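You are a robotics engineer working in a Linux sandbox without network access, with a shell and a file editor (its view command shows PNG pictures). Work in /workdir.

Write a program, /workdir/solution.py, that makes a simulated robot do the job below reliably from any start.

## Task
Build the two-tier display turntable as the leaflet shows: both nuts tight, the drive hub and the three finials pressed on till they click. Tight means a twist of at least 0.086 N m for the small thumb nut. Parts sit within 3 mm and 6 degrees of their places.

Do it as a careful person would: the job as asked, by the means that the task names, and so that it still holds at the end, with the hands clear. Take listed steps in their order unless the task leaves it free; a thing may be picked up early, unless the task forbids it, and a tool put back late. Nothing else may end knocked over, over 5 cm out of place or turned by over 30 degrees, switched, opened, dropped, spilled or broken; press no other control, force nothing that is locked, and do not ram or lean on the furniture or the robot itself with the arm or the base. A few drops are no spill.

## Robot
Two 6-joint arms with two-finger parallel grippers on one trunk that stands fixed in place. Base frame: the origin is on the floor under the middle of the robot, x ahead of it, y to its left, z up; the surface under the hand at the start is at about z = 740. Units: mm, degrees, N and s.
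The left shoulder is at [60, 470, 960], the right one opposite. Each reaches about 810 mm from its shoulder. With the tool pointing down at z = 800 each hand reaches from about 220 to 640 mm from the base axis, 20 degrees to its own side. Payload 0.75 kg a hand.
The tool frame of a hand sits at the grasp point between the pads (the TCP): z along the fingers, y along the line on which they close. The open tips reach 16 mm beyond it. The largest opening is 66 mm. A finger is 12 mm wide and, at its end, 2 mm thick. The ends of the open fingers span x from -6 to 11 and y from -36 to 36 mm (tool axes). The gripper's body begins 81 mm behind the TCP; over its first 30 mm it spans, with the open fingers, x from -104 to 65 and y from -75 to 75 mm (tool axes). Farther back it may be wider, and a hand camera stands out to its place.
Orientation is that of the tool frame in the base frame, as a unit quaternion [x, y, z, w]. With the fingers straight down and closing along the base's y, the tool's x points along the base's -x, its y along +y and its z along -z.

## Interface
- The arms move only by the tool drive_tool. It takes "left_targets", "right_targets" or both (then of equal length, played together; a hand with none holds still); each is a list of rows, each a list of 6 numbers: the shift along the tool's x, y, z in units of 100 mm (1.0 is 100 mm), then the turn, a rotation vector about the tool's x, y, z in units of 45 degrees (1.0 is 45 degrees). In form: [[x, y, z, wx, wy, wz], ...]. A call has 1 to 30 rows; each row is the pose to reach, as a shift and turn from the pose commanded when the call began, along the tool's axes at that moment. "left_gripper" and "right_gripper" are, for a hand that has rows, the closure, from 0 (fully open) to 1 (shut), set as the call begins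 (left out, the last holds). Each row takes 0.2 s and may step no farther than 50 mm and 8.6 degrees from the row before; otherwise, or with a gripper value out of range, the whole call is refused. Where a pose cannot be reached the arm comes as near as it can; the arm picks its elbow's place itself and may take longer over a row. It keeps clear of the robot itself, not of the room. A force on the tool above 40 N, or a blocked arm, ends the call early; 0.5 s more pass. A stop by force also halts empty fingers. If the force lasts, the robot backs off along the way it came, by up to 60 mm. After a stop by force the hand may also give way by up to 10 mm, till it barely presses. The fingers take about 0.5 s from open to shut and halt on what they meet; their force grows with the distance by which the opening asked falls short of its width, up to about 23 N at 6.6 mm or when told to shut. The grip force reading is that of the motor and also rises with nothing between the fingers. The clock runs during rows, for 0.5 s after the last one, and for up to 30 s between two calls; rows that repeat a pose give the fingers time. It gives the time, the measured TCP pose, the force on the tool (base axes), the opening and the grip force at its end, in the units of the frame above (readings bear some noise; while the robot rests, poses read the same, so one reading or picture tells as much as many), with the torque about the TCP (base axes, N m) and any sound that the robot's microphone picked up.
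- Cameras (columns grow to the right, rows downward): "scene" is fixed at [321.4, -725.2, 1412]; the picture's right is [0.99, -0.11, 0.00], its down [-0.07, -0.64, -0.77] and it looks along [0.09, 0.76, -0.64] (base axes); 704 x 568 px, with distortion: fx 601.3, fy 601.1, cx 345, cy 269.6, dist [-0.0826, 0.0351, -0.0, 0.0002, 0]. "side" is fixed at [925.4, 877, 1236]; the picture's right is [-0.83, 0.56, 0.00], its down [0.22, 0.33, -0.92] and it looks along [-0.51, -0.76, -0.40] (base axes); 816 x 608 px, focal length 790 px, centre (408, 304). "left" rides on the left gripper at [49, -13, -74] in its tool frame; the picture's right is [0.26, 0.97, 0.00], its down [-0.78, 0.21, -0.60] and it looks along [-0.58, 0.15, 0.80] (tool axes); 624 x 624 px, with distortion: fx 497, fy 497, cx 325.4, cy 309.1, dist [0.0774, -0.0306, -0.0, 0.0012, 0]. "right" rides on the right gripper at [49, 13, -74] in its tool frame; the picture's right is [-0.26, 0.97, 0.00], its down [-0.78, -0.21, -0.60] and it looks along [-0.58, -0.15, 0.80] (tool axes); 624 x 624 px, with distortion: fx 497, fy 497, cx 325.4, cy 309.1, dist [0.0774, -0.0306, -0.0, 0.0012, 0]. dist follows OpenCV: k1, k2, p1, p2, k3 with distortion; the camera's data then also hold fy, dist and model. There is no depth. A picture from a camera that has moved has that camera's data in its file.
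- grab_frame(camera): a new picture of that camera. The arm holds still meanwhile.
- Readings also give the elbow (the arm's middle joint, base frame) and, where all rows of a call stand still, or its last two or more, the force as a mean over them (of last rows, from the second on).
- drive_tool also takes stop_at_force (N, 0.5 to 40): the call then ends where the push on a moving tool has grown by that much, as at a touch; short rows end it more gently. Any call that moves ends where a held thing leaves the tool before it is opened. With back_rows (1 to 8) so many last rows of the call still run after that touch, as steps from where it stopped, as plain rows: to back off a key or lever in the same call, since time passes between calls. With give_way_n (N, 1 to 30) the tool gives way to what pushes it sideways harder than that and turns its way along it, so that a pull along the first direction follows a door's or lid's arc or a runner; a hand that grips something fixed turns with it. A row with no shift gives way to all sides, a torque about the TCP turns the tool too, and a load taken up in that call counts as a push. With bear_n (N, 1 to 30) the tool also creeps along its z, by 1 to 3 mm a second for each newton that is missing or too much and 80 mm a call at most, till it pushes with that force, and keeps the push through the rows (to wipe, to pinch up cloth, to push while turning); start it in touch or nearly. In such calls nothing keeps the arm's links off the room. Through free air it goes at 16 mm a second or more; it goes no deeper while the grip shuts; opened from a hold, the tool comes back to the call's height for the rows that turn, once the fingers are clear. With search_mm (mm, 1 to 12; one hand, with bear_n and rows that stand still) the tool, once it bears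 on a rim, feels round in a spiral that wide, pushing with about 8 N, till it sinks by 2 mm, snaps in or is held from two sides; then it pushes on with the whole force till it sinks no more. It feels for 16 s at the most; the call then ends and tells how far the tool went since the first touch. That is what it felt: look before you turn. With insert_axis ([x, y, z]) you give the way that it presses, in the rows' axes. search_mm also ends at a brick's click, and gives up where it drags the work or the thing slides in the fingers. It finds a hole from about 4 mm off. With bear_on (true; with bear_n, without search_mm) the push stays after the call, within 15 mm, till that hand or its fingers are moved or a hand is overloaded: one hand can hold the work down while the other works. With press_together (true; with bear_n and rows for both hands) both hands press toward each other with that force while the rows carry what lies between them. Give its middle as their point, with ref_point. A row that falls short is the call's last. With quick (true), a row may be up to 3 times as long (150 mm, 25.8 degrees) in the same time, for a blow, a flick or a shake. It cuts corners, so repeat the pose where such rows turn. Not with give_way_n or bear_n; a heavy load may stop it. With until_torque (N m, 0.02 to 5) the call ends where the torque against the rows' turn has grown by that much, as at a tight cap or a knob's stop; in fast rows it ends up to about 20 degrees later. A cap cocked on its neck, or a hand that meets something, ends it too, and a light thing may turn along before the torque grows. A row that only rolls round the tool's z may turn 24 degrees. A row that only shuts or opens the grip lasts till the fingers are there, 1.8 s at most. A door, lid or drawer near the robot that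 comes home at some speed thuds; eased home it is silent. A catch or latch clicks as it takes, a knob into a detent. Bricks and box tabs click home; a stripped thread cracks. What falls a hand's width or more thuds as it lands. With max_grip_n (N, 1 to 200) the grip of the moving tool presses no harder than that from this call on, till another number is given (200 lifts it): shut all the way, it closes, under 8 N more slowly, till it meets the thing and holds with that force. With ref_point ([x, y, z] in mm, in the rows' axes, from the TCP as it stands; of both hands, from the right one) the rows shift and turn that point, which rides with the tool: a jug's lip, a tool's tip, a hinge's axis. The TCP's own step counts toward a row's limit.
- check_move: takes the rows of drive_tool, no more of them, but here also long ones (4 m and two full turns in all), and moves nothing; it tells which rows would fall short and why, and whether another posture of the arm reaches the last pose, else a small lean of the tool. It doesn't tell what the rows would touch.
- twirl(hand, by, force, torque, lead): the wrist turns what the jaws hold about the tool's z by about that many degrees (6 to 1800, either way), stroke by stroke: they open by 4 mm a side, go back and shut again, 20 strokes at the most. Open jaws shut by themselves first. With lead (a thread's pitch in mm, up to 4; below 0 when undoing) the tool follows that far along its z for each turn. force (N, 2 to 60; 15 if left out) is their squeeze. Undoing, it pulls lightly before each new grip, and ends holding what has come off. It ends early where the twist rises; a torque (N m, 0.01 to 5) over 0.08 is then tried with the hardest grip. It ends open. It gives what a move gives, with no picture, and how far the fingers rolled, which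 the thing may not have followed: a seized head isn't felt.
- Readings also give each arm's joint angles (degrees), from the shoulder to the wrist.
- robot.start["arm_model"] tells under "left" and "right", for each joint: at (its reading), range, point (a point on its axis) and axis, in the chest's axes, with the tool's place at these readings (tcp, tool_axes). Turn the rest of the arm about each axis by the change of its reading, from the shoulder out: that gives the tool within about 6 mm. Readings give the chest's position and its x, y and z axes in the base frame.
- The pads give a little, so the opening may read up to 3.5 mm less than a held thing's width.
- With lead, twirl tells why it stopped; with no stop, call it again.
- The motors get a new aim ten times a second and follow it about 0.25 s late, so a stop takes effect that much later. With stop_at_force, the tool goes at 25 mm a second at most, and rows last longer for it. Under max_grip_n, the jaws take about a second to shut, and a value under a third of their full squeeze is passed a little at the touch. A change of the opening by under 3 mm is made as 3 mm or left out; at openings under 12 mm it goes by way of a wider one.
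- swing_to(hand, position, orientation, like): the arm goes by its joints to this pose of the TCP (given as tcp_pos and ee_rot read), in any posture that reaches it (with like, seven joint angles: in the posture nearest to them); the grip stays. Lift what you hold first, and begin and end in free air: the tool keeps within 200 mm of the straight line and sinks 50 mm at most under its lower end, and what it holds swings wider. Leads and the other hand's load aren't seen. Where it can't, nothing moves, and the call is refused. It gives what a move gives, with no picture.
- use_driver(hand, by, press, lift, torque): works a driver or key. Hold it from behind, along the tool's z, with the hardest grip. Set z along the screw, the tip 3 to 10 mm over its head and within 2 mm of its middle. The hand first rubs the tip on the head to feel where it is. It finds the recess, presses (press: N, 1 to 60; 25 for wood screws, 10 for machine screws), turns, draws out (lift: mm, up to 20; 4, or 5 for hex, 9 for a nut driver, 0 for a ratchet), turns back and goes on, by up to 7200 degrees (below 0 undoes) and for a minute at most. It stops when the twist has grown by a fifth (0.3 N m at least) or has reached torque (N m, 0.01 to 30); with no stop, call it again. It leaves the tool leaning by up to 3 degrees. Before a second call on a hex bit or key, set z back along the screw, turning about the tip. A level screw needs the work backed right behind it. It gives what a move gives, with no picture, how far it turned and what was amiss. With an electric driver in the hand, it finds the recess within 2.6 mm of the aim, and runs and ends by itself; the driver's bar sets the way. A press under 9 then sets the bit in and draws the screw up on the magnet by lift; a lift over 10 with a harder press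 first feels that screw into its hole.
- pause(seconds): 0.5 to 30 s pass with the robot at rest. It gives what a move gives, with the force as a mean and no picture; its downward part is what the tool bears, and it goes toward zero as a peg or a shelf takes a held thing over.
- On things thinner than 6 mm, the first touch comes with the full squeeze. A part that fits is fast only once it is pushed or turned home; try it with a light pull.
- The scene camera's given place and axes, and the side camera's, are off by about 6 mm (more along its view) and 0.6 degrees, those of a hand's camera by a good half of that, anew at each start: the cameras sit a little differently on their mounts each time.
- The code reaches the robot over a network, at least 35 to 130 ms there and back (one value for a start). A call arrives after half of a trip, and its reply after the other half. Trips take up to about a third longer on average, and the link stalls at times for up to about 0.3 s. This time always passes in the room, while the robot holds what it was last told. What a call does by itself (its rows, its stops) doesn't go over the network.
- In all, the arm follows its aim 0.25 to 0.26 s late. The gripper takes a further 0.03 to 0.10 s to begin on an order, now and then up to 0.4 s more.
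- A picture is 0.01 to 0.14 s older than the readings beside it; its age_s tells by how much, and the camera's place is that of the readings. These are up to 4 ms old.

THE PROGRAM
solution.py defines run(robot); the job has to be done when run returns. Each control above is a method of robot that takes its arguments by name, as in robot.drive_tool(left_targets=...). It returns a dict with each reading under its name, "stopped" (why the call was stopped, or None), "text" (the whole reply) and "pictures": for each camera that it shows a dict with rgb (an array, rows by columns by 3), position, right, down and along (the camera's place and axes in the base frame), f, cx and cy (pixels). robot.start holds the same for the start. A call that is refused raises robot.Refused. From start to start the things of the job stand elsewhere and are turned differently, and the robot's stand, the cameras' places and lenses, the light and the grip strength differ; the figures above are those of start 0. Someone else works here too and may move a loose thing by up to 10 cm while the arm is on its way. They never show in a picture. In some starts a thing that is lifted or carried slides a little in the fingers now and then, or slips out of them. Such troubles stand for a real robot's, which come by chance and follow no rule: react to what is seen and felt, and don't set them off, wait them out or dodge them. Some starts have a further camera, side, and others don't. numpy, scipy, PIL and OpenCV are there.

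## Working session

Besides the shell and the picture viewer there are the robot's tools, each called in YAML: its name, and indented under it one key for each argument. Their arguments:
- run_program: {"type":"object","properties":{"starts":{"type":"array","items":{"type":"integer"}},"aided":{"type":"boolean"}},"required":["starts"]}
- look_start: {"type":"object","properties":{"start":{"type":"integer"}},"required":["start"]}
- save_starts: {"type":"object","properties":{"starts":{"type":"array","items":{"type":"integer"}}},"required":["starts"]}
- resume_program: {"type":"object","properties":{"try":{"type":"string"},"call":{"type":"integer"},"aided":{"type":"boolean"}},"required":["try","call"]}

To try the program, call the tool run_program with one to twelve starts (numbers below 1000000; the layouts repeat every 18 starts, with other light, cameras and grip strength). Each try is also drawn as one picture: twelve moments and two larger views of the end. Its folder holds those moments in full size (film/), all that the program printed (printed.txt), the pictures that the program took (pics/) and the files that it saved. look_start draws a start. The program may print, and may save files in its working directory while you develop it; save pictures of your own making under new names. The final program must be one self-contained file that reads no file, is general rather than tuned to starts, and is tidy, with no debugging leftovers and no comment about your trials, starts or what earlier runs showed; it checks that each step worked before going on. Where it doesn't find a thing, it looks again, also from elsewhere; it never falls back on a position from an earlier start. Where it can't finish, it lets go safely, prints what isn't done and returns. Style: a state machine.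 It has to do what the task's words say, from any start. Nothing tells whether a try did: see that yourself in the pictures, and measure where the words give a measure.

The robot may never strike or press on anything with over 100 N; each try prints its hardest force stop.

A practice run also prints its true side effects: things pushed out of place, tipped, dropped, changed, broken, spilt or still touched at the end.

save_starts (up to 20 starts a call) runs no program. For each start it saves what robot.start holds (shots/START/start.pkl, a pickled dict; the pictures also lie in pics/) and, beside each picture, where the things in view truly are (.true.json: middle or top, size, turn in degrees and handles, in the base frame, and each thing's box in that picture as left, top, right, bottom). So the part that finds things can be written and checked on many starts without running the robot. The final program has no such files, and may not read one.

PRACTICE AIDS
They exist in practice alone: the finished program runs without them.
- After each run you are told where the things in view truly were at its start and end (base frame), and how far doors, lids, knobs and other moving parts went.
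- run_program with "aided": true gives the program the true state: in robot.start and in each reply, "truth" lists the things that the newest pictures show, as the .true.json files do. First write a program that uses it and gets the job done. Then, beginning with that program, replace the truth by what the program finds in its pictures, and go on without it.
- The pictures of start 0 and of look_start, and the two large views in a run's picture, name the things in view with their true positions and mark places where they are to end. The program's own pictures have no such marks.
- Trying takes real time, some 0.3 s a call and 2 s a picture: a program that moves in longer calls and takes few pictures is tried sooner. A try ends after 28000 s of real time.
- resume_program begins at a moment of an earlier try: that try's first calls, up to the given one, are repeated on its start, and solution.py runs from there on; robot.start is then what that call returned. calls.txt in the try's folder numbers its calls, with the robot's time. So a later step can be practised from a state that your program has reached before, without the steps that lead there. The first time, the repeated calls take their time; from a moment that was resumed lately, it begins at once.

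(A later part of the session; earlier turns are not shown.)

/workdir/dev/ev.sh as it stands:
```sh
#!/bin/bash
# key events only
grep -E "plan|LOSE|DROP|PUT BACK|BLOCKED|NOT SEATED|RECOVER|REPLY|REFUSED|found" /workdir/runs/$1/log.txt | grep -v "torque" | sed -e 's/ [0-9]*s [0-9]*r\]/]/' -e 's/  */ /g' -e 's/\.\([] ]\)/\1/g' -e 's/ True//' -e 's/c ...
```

```bash
cd /workdir; cp dev/full.py solution.py; cat dev/full.py; cat src/e_chain.py; cat src/d_parts.py
```

```text
import sys;sys.path.insert(0,'/workdir/dev')
from head import *
def run(robot):
    job=Job(devlog.Spy(robot))
    drive(job,job.survey)
from d_parts import *  # dev

# ---------------------------------------------------------------------------
# Kinematics of the two arms
# ---------------------------------------------------------------------------

UPPER_ARM, FOREARM, WRIST_TO_TCP, UPPER_ARM_KINK = 305.94, 300.0, 199.7, 11.31
JOINT_LOW = np.array([-170.0, -100.0, 31.0, -100.0, 12.0, -170.0])
JOINT_HIGH = np.array([170.0, 69.8, 160.0, 100.0, 123.0, 170.0])
JOINT_STOPS = np.array([175.0, 70.0, 178.0, 175.0, 126.0, 175.0]) - 0.1
FLANGE = ry(-90) @ TOOL_DOWN @ shift(z=WRIST_TO_TCP)


class Chain:
    """The six joints of one arm, from the shoulder to the wrist."""

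    def __init__(self, side):
        self.sign = -1 if side == 'left' else 1
        self.shoulder = np.array([60.0, -470.0 * self.sign, 960.0])

    def frames(self, q):
        """The pose of each joint after its turn, then that of the tool."""
        q = np.transpose(q)
        waist = shift(*self.shoulder) @ rz(self.sign * q[0])
        upper = waist @ ry(q[1] + UPPER_ARM_KINK)
        fore = upper @ shift(z=UPPER_ARM) @ ry(q[2] - UPPER_ARM_KINK - 90)
        roll = fore @ shift(FOREARM) @ rx(self.sign * q[3])
        pitch = roll @ ry(q[4])
        twist = pitch @ rx(self.sign * q[5])
        return waist, upper, fore, roll, pitch, twist, twist @ FLANGE

    def forward(self, q):
        return self.frames(q)[-1]

    def inverse(self, poses):
        """Joint angles for a tool pose, or for an array of them."""
        wrist = poses[..., :3, 3] - WRIST_TO_TCP * poses[..., :3, 2] - self.shoulder
        bearing = np.arctan2(wrist[..., 1], wrist[..., 0])
        slope = np.arctan2(np.hypot(wrist[..., 0], wrist[..., 1]), wrist[..., 2])
        d = np.clip(np.linalg.norm(wrist, axis=-1), 50, UPPER_ARM + FOREARM - 0.1)
        upper = slope - np.arccos((UPPER_ARM**2 + d**2 - FOREARM**2) / (2 * UPPER_ARM * d))
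        fore = slope + np.arccos((FOREARM**2 + d**2 - UPPER_ARM**2) / (2 * FOREARM * d))
        c, s = np.cos(bearing), np.sin(bearing)
        x = np.stack([c * np.sin(fore), s * np.sin(fore), np.cos(fore)], -1)
        y = np.stack([-s, c, 0 * c], -1)
        hand = np.stack([x, y, np.cross(x, y)], -2) @ poses[..., :3, :3] @ FLANGE[:3, :3].T
        q = np.stack([self.sign * bearing, upper, fore - upper,
                      self.sign * np.arctan2(hand[..., 1, 0], -hand[..., 2, 0]),
                      np.arccos(np.clip(hand[..., 0, 0], -1, 1)),
                      self.sign * np.arctan2(hand[..., 0, 1], hand[..., 0, 2])], -1)
        return np.degrees(q) + [0, -UPPER_ARM_KINK, UPPER_ARM_KINK, 0, 0, 0]

    def axes(self, frames):
        columns = ((2, self.sign), (1, 1), (1, 1), (0, self.sign), (1, 1), (0, self.sign))
        return np.array([f[:3, i] * sign for f, (i, sign) in zip(frames, columns)])

    def jacobian(self, q):
        """The tool's shift (mm) and turn (degrees) in base axes for each degree of each joint."""
        frames = self.frames(q)
        axes = self.axes(frames)
        levers = frames[-1][:3, 3] - np.array([f[:3, 3] for f in frames[:6]])
        return np.c_[np.radians(np.cross(axes, levers)), axes].T

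    def load(self, q, payload=0.0):
        """The torque (N m) that gravity puts on each joint."""
        frames = self.frames(q)
        axes, origins = self.axes(frames), np.array([f[:3, 3] for f in frames[:6]])
        torque = np.zeros(6)
        for mass, link, centre in ((0.8, 1, (0, 0, 214)), (0.75, 2, (180, 0, 0)), (0.8, 6, (0, 0, -115)),
                                   (payload, 6, (0, 0, 15))):
            moments = np.cross(apply(frames[link], centre) - origins, -UP * mass * 0.00981)
            torque += (moments * axes).sum(1) * (np.arange(6) <= link)
        return torque
from c_view import *  # dev

# ---------------------------------------------------------------------------
# The kit: the shape of each part, how it can lie, and how it can be held
# ---------------------------------------------------------------------------

TABLE_TOP, MAT, PLATE = 740.0, 9.0, 11.5
MOTOR_AT, STUD_SPAN, STUD_TOP = -14.05, 28.85, 30.15
SOCKET_RADIUS, PILLAR_RADIUS = 68.1, 52.15
TOOL_DOWN = np.diag([-1.0, 1.0, -1.0, 1.0])
TIP = np.array([2.6, 0.0, 16.0])


def polar(r, angle):
    return r * np.cos(np.radians(angle)), r * np.sin(np.radians(angle))


def base_shape():
    s, outline = Shape(2.5), []
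    for k in range(4):
        corner = rz(90 * k) @ shift(82.7, 82.7)
        s.circle(12.3, 0, corner, 0, 90)
        s.line(*apply(rz(90 * k), [(95, -82.7, 0), (95, 82.7, 0)]))
        outline += [apply(corner, (*polar(12.3, a), 0))[:2] for a in (0, 30, 60, 90)]
    s.prism(outline, -PLATE, 0, edges=False)
    wall = [(0, 0), (0, 6.73), (4, 7.93), (4, 0), (1.2, 7.93)]
    for k in range(4):
        for i, (a, b) in enumerate([(12.4, 9.4), (9.4, 12.4)] * 2):
            at = rz(45 + 90 * k) @ shift(SOCKET_RADIUS) @ rz(90 * i)
            s.solid(apply(at, [(a + x, side * (b + x), z) for x, z in wall for side in (-1, 1)]), 'grey')
            for x, z in wall[:4]:
                s.line(*apply(at, [(a + x, -b - x, z), (a + x, b + x, z)]))
            s.line(*apply(at, [(a + 4, b + 4, 0), (a + 4, b + 4, 7.93)]))
    at, angles = shift(0, MOTOR_AT), np.linspace(-52.7, 232.7, 13)
    for a, b in zip(angles, angles[1:]):
        s.prism([polar(25.85, a), polar(30.9, a), polar(30.9, b), polar(25.85, b)], 0, 7.7, 'grey', at, False)
    for z in (0, 7.7):
        for r in (25.3, 30.9):
            s.circle(r, z, at, angles[0], angles[-1])
        for a in angles[[0, -1]]:
            s.line(*apply(at, [(*polar(25.3, a), z), (*polar(30.9, a), z)]))
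    for side in (-1, 1):
        s.lathe([(3.4, 0), (3.4, 18.64)], None, at @ shift(side * STUD_SPAN), [1])
        s.lathe([(2.03, 18.64), (2.03, 28.4), (1.0, STUD_TOP)], None, at @ shift(side * STUD_SPAN), [2])
    return s


def motor_shape():
    s = Shape(2)
    s.lathe([(24.67, 0), (24.67, 18.74)], 'green')
    s.lathe([(19.7, 18.74), (19.7, 18.94)], rims=[1])
    ear = [(21, -8.7), (32.45, -5), (33.6, -2.5), (33.6, 2.5), (32.45, 5), (21, 8.7)]
    for at in (rz(0), rz(180)):
        s.circle(2.24, 19, at @ shift(STUD_SPAN))
        s.prism(ear, 18.2, 19, None, at, False)
        for a, b in zip(ear, ear[1:]):
            s.line(*apply(at, [(*a, 19), (*b, 19)]))
    s.lathe([(4.56, 18.74), (4.56, 23.3)], None, shift(0, -MOTOR_AT))
    s.lathe([(3.03, 23.3), (3.03, 34.1), (2.3, 34.9)], None, shift(0, -MOTOR_AT), [1])
    s.box(-13.57, 13.57, -29.7, -21.5, 0.3, 18.4)
    s.box(-11.8, 11.8, -40.15, -29.7, 3.4, 17.7)
    for side in (-1, 1):
        s.box(side * 3.2, side * 8, -47.1, -40.15, 10.1, 10.9)
    return s


def nut_shape():
    s = Shape(1.0)
    s.lathe([(7.33, 0), (7.55, 0.4), (7.55, 11.4), (7.33, 11.8)], 'brass', rims=[0, 3])
    for z in (0, 11.8):
        s.circle(2.5, z)
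    return s


def hub_shape():
    s = Shape(1.2)
    s.lathe([(14.04, 0), (14.04, 9.35)], 'red')
    s.lathe([(5, 9.35), (5, 13.6), (4, 14.64)], 'red', rims=[0, 2])
    s.circle(3.2, 0)
    for k in range(3):
        rib = [(-3, 9.35), (3, 9.35), (3, 11.3), (0.86, 14.63), (-0.86, 14.63), (-3, 11.3)]
        s.prism(rib, 3, 13.8, 'red', rz(120 * k + 90) @ rx(90))
    return s


def fork_shape(block, slot, top, colour):
    """Two slotted walls that take a roller's axle, which lies along x."""
    s = Shape(1.5)
    if block:
        s.box(-12, 12, -9, 9, 0, block, colour)
    for x in (-12, 6):
        s.box(x, x + 6, -9, 9, block, slot, colour)
        for side in (-1, 1):
            prong = np.array([(2.8, slot), (9, slot), (9, top), (4.8, top), (2.8, top - 2)]) * [side, 1]
            s.prism(prong, x, x + 6, colour, rz(90) @ rx(90))
    return s


def roller_shape(s, at=np.eye(4)):
    s.lathe([(10.9, -5), (12, -3.9), (12, 3.9), (10.9, 5)], 'orange', at, [0, 3])
    s.lathe([(8.85, -5.1), (8.85, 5.1)], None, at)
    s.lathe([(2.5, -11.6), (2.5, 11.6)], None, at)
    return s


def platter_shape():
    s = Shape(2.5)
    s.lathe([(90, 0), (90, 5)], 'grey')
    s.lathe([(14.9, 5), (14.9, 24.1)], 'grey')
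    s.lathe([(19.7, -7), (19.7, 0)], 'grey', rims=[0])
    for k in range(3):
        at = rz(120 * k) @ shift(PILLAR_RADIUS)
        s.lathe([(9, 5), (9, 19.3)], 'grey', at, [1])
        s.circle(4.9, 19.3, at)
    return s


def pillar_shape(s, body, top):
    s.lathe([(3.5, 0), (4.5, 1), (4.5, 13.3)], body, rims=[0])
    s.lathe([(8, 63.6), (8, 63.8)], top, rims=[1])
    s.lathe([(3.97, 63.8), (3.97, 75.1), (2.55, 77.75)], top, rims=[0, 2])
    s.circle(8, 13.3)
    s.spacing *= 4 if body else 1
    s.lathe([(8, 13.3), (8, 63.6)], body, rims=[])
    return s


def holder_shape():
    s = Shape(1.5)
    s.lathe([(12.4, 0), (12.4, 13)])
    return s


def cradle_shape():
    return fork_shape(0, 10.85, 18.4, None)


def tier_shape():
    s = Shape(2.5)
    s.lathe([(66, 0), (66, 4.9)], 'grey')
    s.lathe([(16, 4.9), (16, 19.7)], 'grey')
    for k in range(3):
        s.circle(4.35, 4.9, rz(120 * k) @ shift(PILLAR_RADIUS))
    return s


def finial_shape():
    s = Shape(1.0)
    s.lathe([(8.96, 0), (8.96, 10)], 'brass', rims=[0])
    s.ball(8.96, 10, 'brass')
    s.circle(4, 0)
    return s


def finger_solids(width):
    blade = [(8.38, 0.0, 15.76), (-1.37, -0.14, 15.41), (8.19, 1.56, 16.32), (-1.37, 1.5, 15.61),
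             (14.46, 15.62, -15.27), (-21.68, 5.58, -40.1), (-22, 22, -40), (21, 5, -40), (19, 26, -40)]
    root = [(x, y, z) for x, z in ((20, -36), (27.5, -43), (29, -52), (20, -66), (-22, -66), (-24, -40))
            for y in (4, 28)]
    return [(np.array(solid) + [0, width / 2, 0]) * [1, side, 1] for side in (-1, 1) for solid in (blade, root)]


@lru_cache(maxsize=None)
def finger_shape(width):
    s = Shape()
    for k, solid in enumerate(finger_solids(width)):
        s.solid(solid, 'black')
        for a, b in ((0, 1), (1, 5), (2, 4)) if k % 2 == 0 else ():
            s.line(solid[a], solid[b])
    return s.close()


@lru_cache(maxsize=None)
def hand_points(width):
    """Points on the finger tips, on the rest of the fingers, and on the gripper's body and cameras."""
    rings = []
    for s in (0, 0.05, 0.11, 0.18, 0.26, 0.36, 0.48, 0.62, 0.8, 1.0, 1.25):
        blade = finger_solids(width)[2]
        ring = blade[[0, 2, 3, 1]] * (1 - s) + blade[[7, 8, 6, 5]] * s
        ring[1, 1] += 4 * min(s, max(1 - s, 0))
        ring = np.concatenate([np.linspace(ring[i - 1], ring[i], 2 + int(4 * s), False) for i in range(4)])
        rings.append(np.r_[ring, ring * [1, -1, 1]])
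    rail = [(x, y, z) for x, z in ((-18, -98), (-18, -77), (-6, -77), (6, -77), (18, -77), (18, -98))
            for y in np.linspace(-75, 75, 13)]
    outline = [(-110, -118), (-102, -97), (-89, -103), (-76, -109), (-62, -115), (-50, -117), (-38, -87), (-28, -87),
               (31, -85), (44, -82), (56, -73), (65, -84)]
    cameras = [(x, y, z) for x, z in outline for y in np.linspace(-24, 24, 5)]
    wrist = [(*polar(36, angle), z) for angle in range(0, 360, 30) for z in range(-215, -120, 18)]
    body = rail + cameras + wrist
    return np.concatenate(rings[:5]), np.concatenate(rings[5:]), np.array(body, float)


class Grasp:
    """The tool's pose in a part's frame, and the part's width between the fingers."""

    def __init__(self, centre, closing, pitch, depth, width, cost, tip):
        self.pose = shift(*centre) @ rz(closing) @ ry(pitch) @ TOOL_DOWN @ shift(*(depth * UP - tip))
        self.width, self.cost = width, cost

    def clears(self, shape):
        tips, fingers, body = (apply(self.pose, points) for points in hand_points(round(self.width + 2)))
        return shape.clearance(np.r_[tips, fingers]).min() > 0.3 and shape.clearance(body).min() > 6


def grasps(centre, closings, depths, width, leans=(0, 180), tip=TIP):
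    pitches = [p for p in (*range(-50, 51, 5), *range(60, 301, 15)) if leans[0] <= abs(wrap(p)) <= leans[1]]
    return [Grasp(centre, closing, pitch, depth, width, cost, tip)
            for closing in closings for pitch in pitches for cost, depth in enumerate(depths)]


class Kind:
    """One kind of part.

    period is the turn about z that leaves it the same (0: any), and flip is another such turn.
    faint is the least score of a fit that still counts as seeing it.
    """

    def __init__(self, name, shape, colour, period, rests=(), holds=(), flip=None, count=1, mass=0.02):
        self.name, self.shape, self.colour, self.period = name, shape.close(), colour, period
        self.count, self.mass, self.skin = count, mass, np.r_[shape.corners, shape.edges[::3, :3]]
        self.faint = 0.25 if colour in ('grey', 'steel') else 0.32
        self.grasps = [grasp for grasp in holds if grasp.clears(shape)]
        self.rests = [shift(z=-apply(r, shape.corners)[:, 2].min()) @ r for r in (np.eye(4), *rests)]
        self.flips = [np.eye(4)] + ([] if flip is None else [flip])
        self.symmetries = np.array([f @ rz(a) for f in self.flips for a in np.arange(0, 360, period or 15)])

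    def nearest(self, pose, other):
        """Of the poses that look the same as pose, the one that is turned least from other."""
        options = []
        for flip in self.flips:
            m = (inv(pose @ flip) @ other)[:2, :2]
            angle = heading((m[0, 0] + m[1, 1], m[1, 0] - m[0, 1]))
            options.append(pose @ flip @ rz(angle - wrap(angle, self.period) if self.period else angle))
        return max(options, key=lambda option: (option[:3, :3] * other[:3, :3]).sum())

    def miss(self, pose, goal):
        """How far a pose is from a goal, in mm and in degrees."""
        pose, centre = self.nearest(pose, goal), self.shape.centre
        return norm(apply(pose, centre) - apply(goal, centre)), norm(to_twist(inv(goal) @ pose)[3:])


BASE = Kind('base', base_shape(), None, 360)
CRADLE = Kind('cradle', cradle_shape(), None, 180)
HOLDER = Kind('holder', holder_shape(), None, 0)
MOTOR = Kind('motor', motor_shape(), 'green', 360, [rx(-162), ry(80), ry(-80), rx(-90)],
             grasps((0, 0, 14), (52, -52, 128, -128), (4, 2), 49.3), mass=0.09)
NUT = Kind('nut', nut_shape(), 'brass', 0, [ry(90)], grasps((0, 0, 5.9), [0], (2.5, 1), 15.1, tip=TIP * [0.3, 1, 1]),
           flip=shift(z=11.8) @ rx(180), count=2)
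HUB = Kind('hub', hub_shape(), 'red', 120, [rx(180), ry(90)],
           grasps((0, 0, 5), range(0, 120, 15), (2.5, 1), 28.1))
# A finger lies across a bracket's open side at a slant, as an upright one can jam between the two walls.
BRACKET = Kind('bracket', fork_shape(15.8, 27.4, 35, 'blue'), 'blue', 180, [rx(90), ry(90), rx(180)],
               grasps((0, 0, 18), [90], (5, 2), 24) + grasps((0, 0, 14), [0], (3, 0), 18, (20, 180)), count=4)
ROLLER = Kind('roller', roller_shape(Shape()), 'orange', 0, [ry(90), ry(38.5)], grasps((0, 0, 0), [0], (5, 3), 24),
              flip=rx(180), count=4)
PLATTER = Kind('platter', platter_shape(), 'grey', 120, [],
               grasps((0, 0, 13), range(0, 120, 15), (5, 2), 30, (0, 50)), mass=0.2)
PILLAR = Kind('pillar', pillar_shape(Shape(), 'steel', 'steel'), 'steel', 0, [ry(90)],
              grasps((0, 0, 50), [0], (5, 2), 16), count=3)
TIER = Kind('tier', tier_shape(), 'grey', 120, [],
            grasps((0, 0, 11), range(0, 120, 15), (3.5, 1), 32, (0, 50)), mass=0.09)
FINIAL = Kind('finial', finial_shape(), 'brass', 0, [ry(90)], grasps((0, 0, 6), [0], (3, 1), 17.9), count=3)
ROLLER.rests, PILLAR.rests = ROLLER.rests[1:], PILLAR.rests[1:]
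IN_CRADLE, PILLAR_UPENDED = shift(z=13.35) @ ry(90), shift(z=77.1) @ rx(180)
CRADLED = Kind('cradled', roller_shape(cradle_shape(), IN_CRADLE), 'orange', 180)
STANDING = Kind('standing', pillar_shape(holder_shape(), None, 'grey'), 'grey', 0)

# Parts that are laid out in a fixture: the fixture, the part's pose in it, and the two of them together.
SEATS = {ROLLER: (CRADLE, IN_CRADLE, CRADLED), PILLAR: (HOLDER, np.eye(4), STANDING)}
SEATED = {together: kind for kind, (_, _, together) in SEATS.items()}

# The leaflet's steps: a kind of part, the kind that it goes on, its places there, and how high above them it enters.
STEPS = [(MOTOR, BASE, [shift(0, MOTOR_AT, 0.5)], 11.5),
         (NUT, BASE, [shift(side * STUD_SPAN, MOTOR_AT, 19.5) for side in (-1, 1)], 10.7),
         (HUB, MOTOR, [shift(0, -MOTOR_AT, 25.4)], 9.5),
         (BRACKET, BASE, [rz(45 + 90 * k) @ shift(SOCKET_RADIUS) for k in range(4)], 8.0),
         (ROLLER, BRACKET, [shift(z=29.9) @ ry(90)], 14.0),
         (PLATTER, HUB, [shift(z=16.0) @ rz(-30)], 5.6),
         (PILLAR, PLATTER, [rz(120 * k) @ shift(PILLAR_RADIUS, 0, 6) for k in range(3)], 13.5),
         (TIER, PLATTER, [shift(z=69.8)], 14.0),
         (FINIAL, TIER, [rz(120 * k) @ shift(PILLAR_RADIUS, 0, 4.9) for k in range(3)], 9.4)]

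# How high above its place a part may rest until it is screwed or pressed home.
STANDS_PROUD = {NUT: 7.5, HUB: 4.0, FINIAL: 4.0}
```

run_program:
  starts: [99]

```text
start 99: the program ran to its end; ended at 1802 s after 1336 calls; force stops 0; side effects: none; picture: runs/057_start99/film.png
truly, at the start (base frame, mm): green gear motor middle [571.0, -35.0, 767.0], turned -166.0 degrees; roller bracket middle [339.0, 443.0, 766.0], turned -4.0 degrees; orange roller middle [365.0, -15.0, 762.0], turned 166.0 degrees; roller bracket middle [627.0, 282.0, 766.0], turned 150.0 degrees; orange roller middle [365.0, -73.0, 762.0], turned 166.0 degrees; roller bracket middle [324.0, 488.0, 766.0], turned 87.0 degrees; orange roller middle [365.0, -131.0, 762.0], turned 166.0 degrees; roller bracket middle [306.0, 384.0, 766.0], turned -95.0 degrees; orange roller middle [365.0, -189.0, 762.0], turned 166.0 degrees; black platter middle [519.0, 467.0, 768.0], turned -92.0 degrees; pillar middle [505.0, -10.0, 788.0], turned -90.0 degrees; pillar middle [505.0, -60.0, 788.0], turned -90.0 degrees; pillar middle [505.0, -110.0, 788.0], turned -90.0 degrees; white upper tier middle [595.0, -170.0, 771.0], turned -90.0 degrees; small thumb nut middle [320.0, -224.0, 755.0], turned -101.0 degrees; small thumb nut middle [481.0, -221.0, 755.0], turned 21.0 degrees
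truly, at the end (base frame, mm): green gear motor middle [490.0, 115.0, 779.0], turned -90.0 degrees; roller bracket middle [538.0, 188.0, 778.0], turned 45.0 degrees; orange roller middle [538.0, 188.0, 791.0], turned -44.0 degrees; roller bracket middle [538.0, 92.0, 778.0], turned 135.0 degrees; orange roller middle [442.0, 188.0, 791.0], turned -138.0 degrees; roller bracket middle [441.0, 93.0, 778.0], turned 45.0 degrees; orange roller middle [538.0, 92.0, 791.0], turned -135.0 degrees; roller bracket middle [442.0, 188.0, 778.0], turned -45.0 degrees; orange roller middle [441.0, 93.0, 791.0], turned 128.0 degrees; black platter middle [491.0, 140.0, 813.0], turned -121.0 degrees; pillar middle [492.0, 192.0, 848.0], turned -78.0 degrees; pillar middle [536.0, 113.0, 848.0], turned -90.0 degrees; pillar middle [446.0, 115.0, 848.0], turned -49.0 degrees; white upper tier middle [492.0, 140.0, 883.0], turned -1.0 degrees; small thumb nut middle [461.0, 126.0, 787.0], turned 65.0 degrees; small thumb nut middle [518.0, 126.0, 787.0], turned -15.0 degrees
Done: all parts are in place, both nuts withstood 0.092 N m, and 4 parts clicked.
```

```bash
cd /workdir; bash dev/ev.sh 057_start99 60 400 | cut -c1-200 | head -50; cat dev/p5.py; cat dev/t.py; cat src/devlog.py; cat dev/head.py
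```

```text
[62] found platter [520 472 765] [ -4 6 117]
[62] found motor [572 -32 768] [ -0 0 -76]
[62] found bracket [325 490 766] [-1 0 87]
[62] found bracket [340 446 766] [-0 -0 -4]
[62] found bracket [307 386 766] [-0 0 85]
[62] found bracket [629 285 766] [ -1 0 150]
[62] found hub [303 12 757] [-0 -0 30]
[62] found roller [ 366 -186 764] [-70 69 70]
[62] found roller [ 366 -129 763] [-69 69 69]
[62] found roller [366 -71 763] [-69 69 69]
[62] found roller [366 -13 763] [-69 69 69]
[62] found nut [ 322 -222 756] [-0 0 -6]
[62] found nut [ 482 -218 756] [0 0 6]
[62] found finial [ 609 -262 760] [ 0 -0 1]
[62] found finial [ 563 -265 759] [-0 0 1]
[62] found finial [ 398 -252 760] [-0 -0 2]
[62] found pillar [506 -58 789] [-0 0 -1]
[62] found pillar [506 -7 789] [-0 -0 2]
[62] found pillar [ 506 -107 789] [ 0 -0 5]
[62] plan motor [572 -32 768] right to [319 86 750] False 8.9 11.7 tilt 25
[90] plan motor [316 75 767] left to [491 128 762] 0.0 0.4 tilt 0
[125] plan nut [ 322 -222 756] right to [462 128 781] 4.0 7.2 tilt 40
[161] BLOCKED 11.5
[312] plan nut [ 482 -218 756] right to [335 0 750] False 0.0 9.5 tilt 0
[338] plan nut [336 1 756] left to [519 129 781] 0.0 0.5 tilt 0
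from t import *
import os
def simulate(job,tag,rng,mover=0.0):
    sc=job.scene;t0=time.time();out=[];devlog.S['loud']=False
    P,B=(Planner(sc,job.arms,g) for g in (CLEAR,GRAZING))
    if sc.missing(): out.append('MISSING '+str([k.name for k in sc.missing()]))
    for kind,*_ in STEPS:
        k=0
        while sc.open_slots(kind) and sc.loose(kind):
            slots,th=sc.open_slots(kind),sc.loose(kind)
            Q=P;tr=P.look_ahead(kind) or P.advance(th,slots);k+=1
            if tr is None: Q=B;tr=B.advance(th,slots)
            if tr is None or k>14:
                out.append(f'{kind.name.upper()}-FAIL{k}{[t.centre.round().astype(int).tolist() for t in th]}')
                for t,s in zip(th,slots): t.pose=s.pose;t.slot=s
                break
            K=tr.thing.kind;H=sc.heights(tr.thing);a=job.arms.index(tr.arm)
            c,T=Q.table(K,tr.slot.pose,H);g=K.grasps.index(tr.grasp);c0=Q.table(K,tr.thing.pose,H)[0][a,g]
            if Q is B or c0>11 or c[a,g]>11: out.append(('BOLD-' if Q is B else '')+f"{K.name[:3]}{'' if tr.slot.final else '*' if K is kind else '!'}:{tr.arm.side[0]}{tilt_of(tr.tool):.0f}/{c0:.0f}>{tilt_of(T[a,g]):.0f}/{c[a,g]:.0f}")
            tr.thing.pose=T[a,g]@inv(tr.grasp.pose)
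            if tr.slot.final: tr.thing.slot=tr.slot
    print(tag,f'{time.time()-t0:.0f}s',' '.join(out),flush=True)
def first(run):
    for f in sorted(glob.glob(f'{run}/ck/*.pkl')):
        job=devlog.restore(f)
        if not job.scene.missing() and not any(t.vague for t in job.scene.things): return job
runs=sorted(r for n in ('046','047','051') for r in glob.glob(f'runs/{n}_*'))
runs.sort(key=lambda r:int(r.split('start')[1])%18)
part=int(sys.argv[1]);rng=np.random.default_rng(int(sys.argv[2])+part)
for r in runs[part::2]:
    for rep in range(int(sys.argv[3])):
        job=first(r);sc=job.scene
        d=shift(rng.uniform(-1,3),rng.uniform(-3,3))
        for t in sc.things:
            t.pose=d@(shift(*rng.normal(0,0.6,2)) if t.kind in (NUT,HUB,FINIAL,BRACKET,MOTOR) else np.eye(4))@t.pose
        b=sc.all(BASE)[0];b.slot.offset=b.pose;sc.ground=Ground(b.pose)
        simulate(job,f"L{int(r.split('start')[1])%18} {r[5:]} {d[:2,3].round(1)}",rng)
import sys;sys.path.insert(0,'/workdir/src');sys.path.insert(0,'/workdir/dev')
import pickle,glob,time,json
from m_job import *
import devlog
from mont import mont
from d import pk,draw,top
class Fake:
    Refused=RuntimeError
    def __init__(s,n=1): s.start=pk(f'/workdir/shots/{n}/start.pkl')
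def lview(f,arms=None):
    j=pk(f);p=j['picture'];p['rgb']=cv2.imdecode(p['jpg'],1)[:,:,::-1]
    if arms: a=arms[j['side']=='right']
    else:
        a=Arm(Fake(),j['side']);a.offsets,a.mount,a.drift,a.footing=j['offsets'],j['mount'],j.get('drift',a.drift),j.get('footing',a.footing)
    if not arms: a.balance=j.get('balance',a.balance)
    a.width=j['width'];v=a.view(p);v.number=int(f[-8:-4]);return v
def crop(v,P,half,things=(),sc=400,gam=0.75,text=None):
    c=v.project(np.array(P,float));r=max(half*v.f/np.linalg.norm(P-v.pose[:3,3]),6)
    im=cv2.resize(draw(v,list(things),sc/2/int(r),(*c,r),gam=gam),(sc,sc),interpolation=cv2.INTER_AREA)
    if text: cv2.putText(im,text,(3,14),0,0.45,(0,0,0),3);cv2.putText(im,text,(3,14),0,0.45,(0,255,255),1)
    return im
def load(run,n=None):
    job=devlog.restore(sorted(glob.glob(f'runs/{run}/ck/*.pkl'))[0] if n is None else f'runs/{run}/ck/{n:04d}.pkl');job.views=[lview(f,job.arms) for f in sorted(glob.glob(f'runs/{run}/views/*.pkl'))[:28]];return job
def truth(start):
    out={}
    for f in glob.glob(f'shots/{start%18}/pics/*true.json'):
        j=json.load(open(f))
        for t in j if isinstance(j,list) else j['things']: out[(t['name'],*t['centre'])]=t
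    return list(out.values())
import pickle,os,time
import numpy as np
np.set_printoptions(suppress=True,linewidth=200,precision=2)
S=dict(robot=None,n=0,loud=True,calls=0,t0=time.time(),now=0)
def log(*a):
    line=' '.join(str(x) for x in a)
    if S['robot'] is None:
        if S['loud']: print(line)
        return
    with open('log.txt','a') as f: f.write(f"[{S['calls']} {S['now']:.0f}s {time.time()-S['t0']:.0f}r] {line}\n")
def keep(view,picture):
    if S['robot'] is None: return
    os.makedirs('views',exist_ok=True)
    import cv2
    p={k:v for k,v in picture.items() if k!='rgb'};p['jpg']=cv2.imencode('.jpg',picture['rgb'][:,:,::-1],[1,97,cv2.IMWRITE_JPEG_SAMPLING_FACTOR,cv2.IMWRITE_JPEG_SAMPLING_FACTOR_444])[1]
    a=view.arm;view.number=S['calls']
    pickle.dump(dict(picture=p,side=a.side,width=a.width,offsets=a.offsets,mount=a.mount,drift=a.drift,footing=a.footing,balance=view.balance),open(f"views/{S['calls']:04d}.pkl",'wb'))
STD=('stops so far','t:','left_','right_','chest ','left joints','right joints')
def trace(arm):
    if S['robot'] is None: return
    r=arm.reply
    with open('trace.txt','a') as f: f.write(f"[{S['calls']} {r['t']:.1f}] {arm.side[0]} p{arm.pose[:3,3].round(1)} q{arm.q.round(2)} lag{(arm.q-arm.aim).round(2)} w{arm.width} F{r[arm.side+'_contact_force']} T{r[arm.side+'_wrist_torque']}\n")
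class Spy:
    def __init__(s,robot,calls=0):
        s.r=robot;s.start=robot.start;s.Refused=robot.Refused;S['robot']=s;S['calls']=calls;S['t0']=time.time()
    def __getattr__(s,name):
        if name.startswith('__'): raise AttributeError(name)
        f=getattr(s.r,name)
        def g(**k):
            try: o=f(**k)
            except s.Refused as e:
                log('REFUSED',name,str(e)[:300]);raise
            S['calls']+=1;S['now']=o.get('t',S['now'])
            extra=[l for l in o['text'].splitlines() if not l.startswith(STD)] if name!='grab_frame' else []
            if extra or o.get('stopped'): log('REPLY',name,o.get('stopped'),extra)
            return o
        return g
    def __reduce__(s): return (type(None),())
def checkpoint(job):
    if S['robot'] is None: return
    os.makedirs('ck',exist_ok=True)
    import io
    from d_parts import Kind
    from c_view import View
    class P(pickle.Pickler):
        def persistent_id(s,o):
            if isinstance(o,Kind): return 'kind:'+o.name
            if isinstance(o,View): return 'view'
            if isinstance(o,Spy): return 'robot'
    with open(f"ck/{S['calls']:04d}.pkl",'wb') as f: P(f).dump(job)
def restore(path,robot=None):
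    import d_parts
    class U(pickle.Unpickler):
        def persistent_load(s,p):
            return getattr(d_parts,p[5:].upper()) if p.startswith('kind:') else robot if p=='robot' else None
    return U(open(path,'rb')).load()

def show(view,bodies,label,half=45):
    if S['robot'] is None: return
    import cv2
    from a_geom import apply
    os.makedirs('dbg',exist_ok=True)
    im=(255*(np.clip(view.rgb,0,255)/255)**0.75).astype(np.uint8)[:,:,::-1].copy()
    for k,(s,p) in enumerate(bodies):
        e=view.edges(s,p,[b for b in bodies if b[1] is not p])
        for u in view.project(apply(p,e.points)): cv2.circle(im,(int(u[0]*16),int(u[1]*16)),14,[(0,0,255),(0,255,0),(255,0,255),(255,255,0)][min(k,3)],-1,cv2.LINE_AA,4)
    t=f"{S['calls']} {label}"
    cv2.putText(im,t,(3,18),0,0.6,(0,0,0),4);cv2.putText(im,t,(3,18),0,0.6,(0,255,255),1)
    cv2.imwrite(f"dbg/{S['calls']:04d}_{label.split()[0]}.jpg",im)
def dump(name,view,*a):
    if S['robot'] is None: return
    with open('dumps.pkl','ab') as f: pickle.dump((name,view.number,*a),f)
import os,sys,traceback
os.environ['OMP_NUM_THREADS']=os.environ['OPENBLAS_NUM_THREADS']='1'
sys.path.insert(0,'/workdir/src')
import devlog,m_job
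from m_job import *
def resume(robot,run,n):
    spy=devlog.Spy(robot,n);job=devlog.restore(f'/workdir/runs/{run}/ck/{n:04d}.pkl',spy);return job
def drive(job,state,until=None):
    Refused=job.arms[0].robot.Refused
    while state and not (until and until(state)):
        try: state=state()
        except (Stopped,Refused,ValueError,cv2.error) as e:
            if not isinstance(e,Stopped): print(traceback.format_exc());devlog.log('RECOVER EXC',repr(e)[:200])
            state=job.recover
    return state
```

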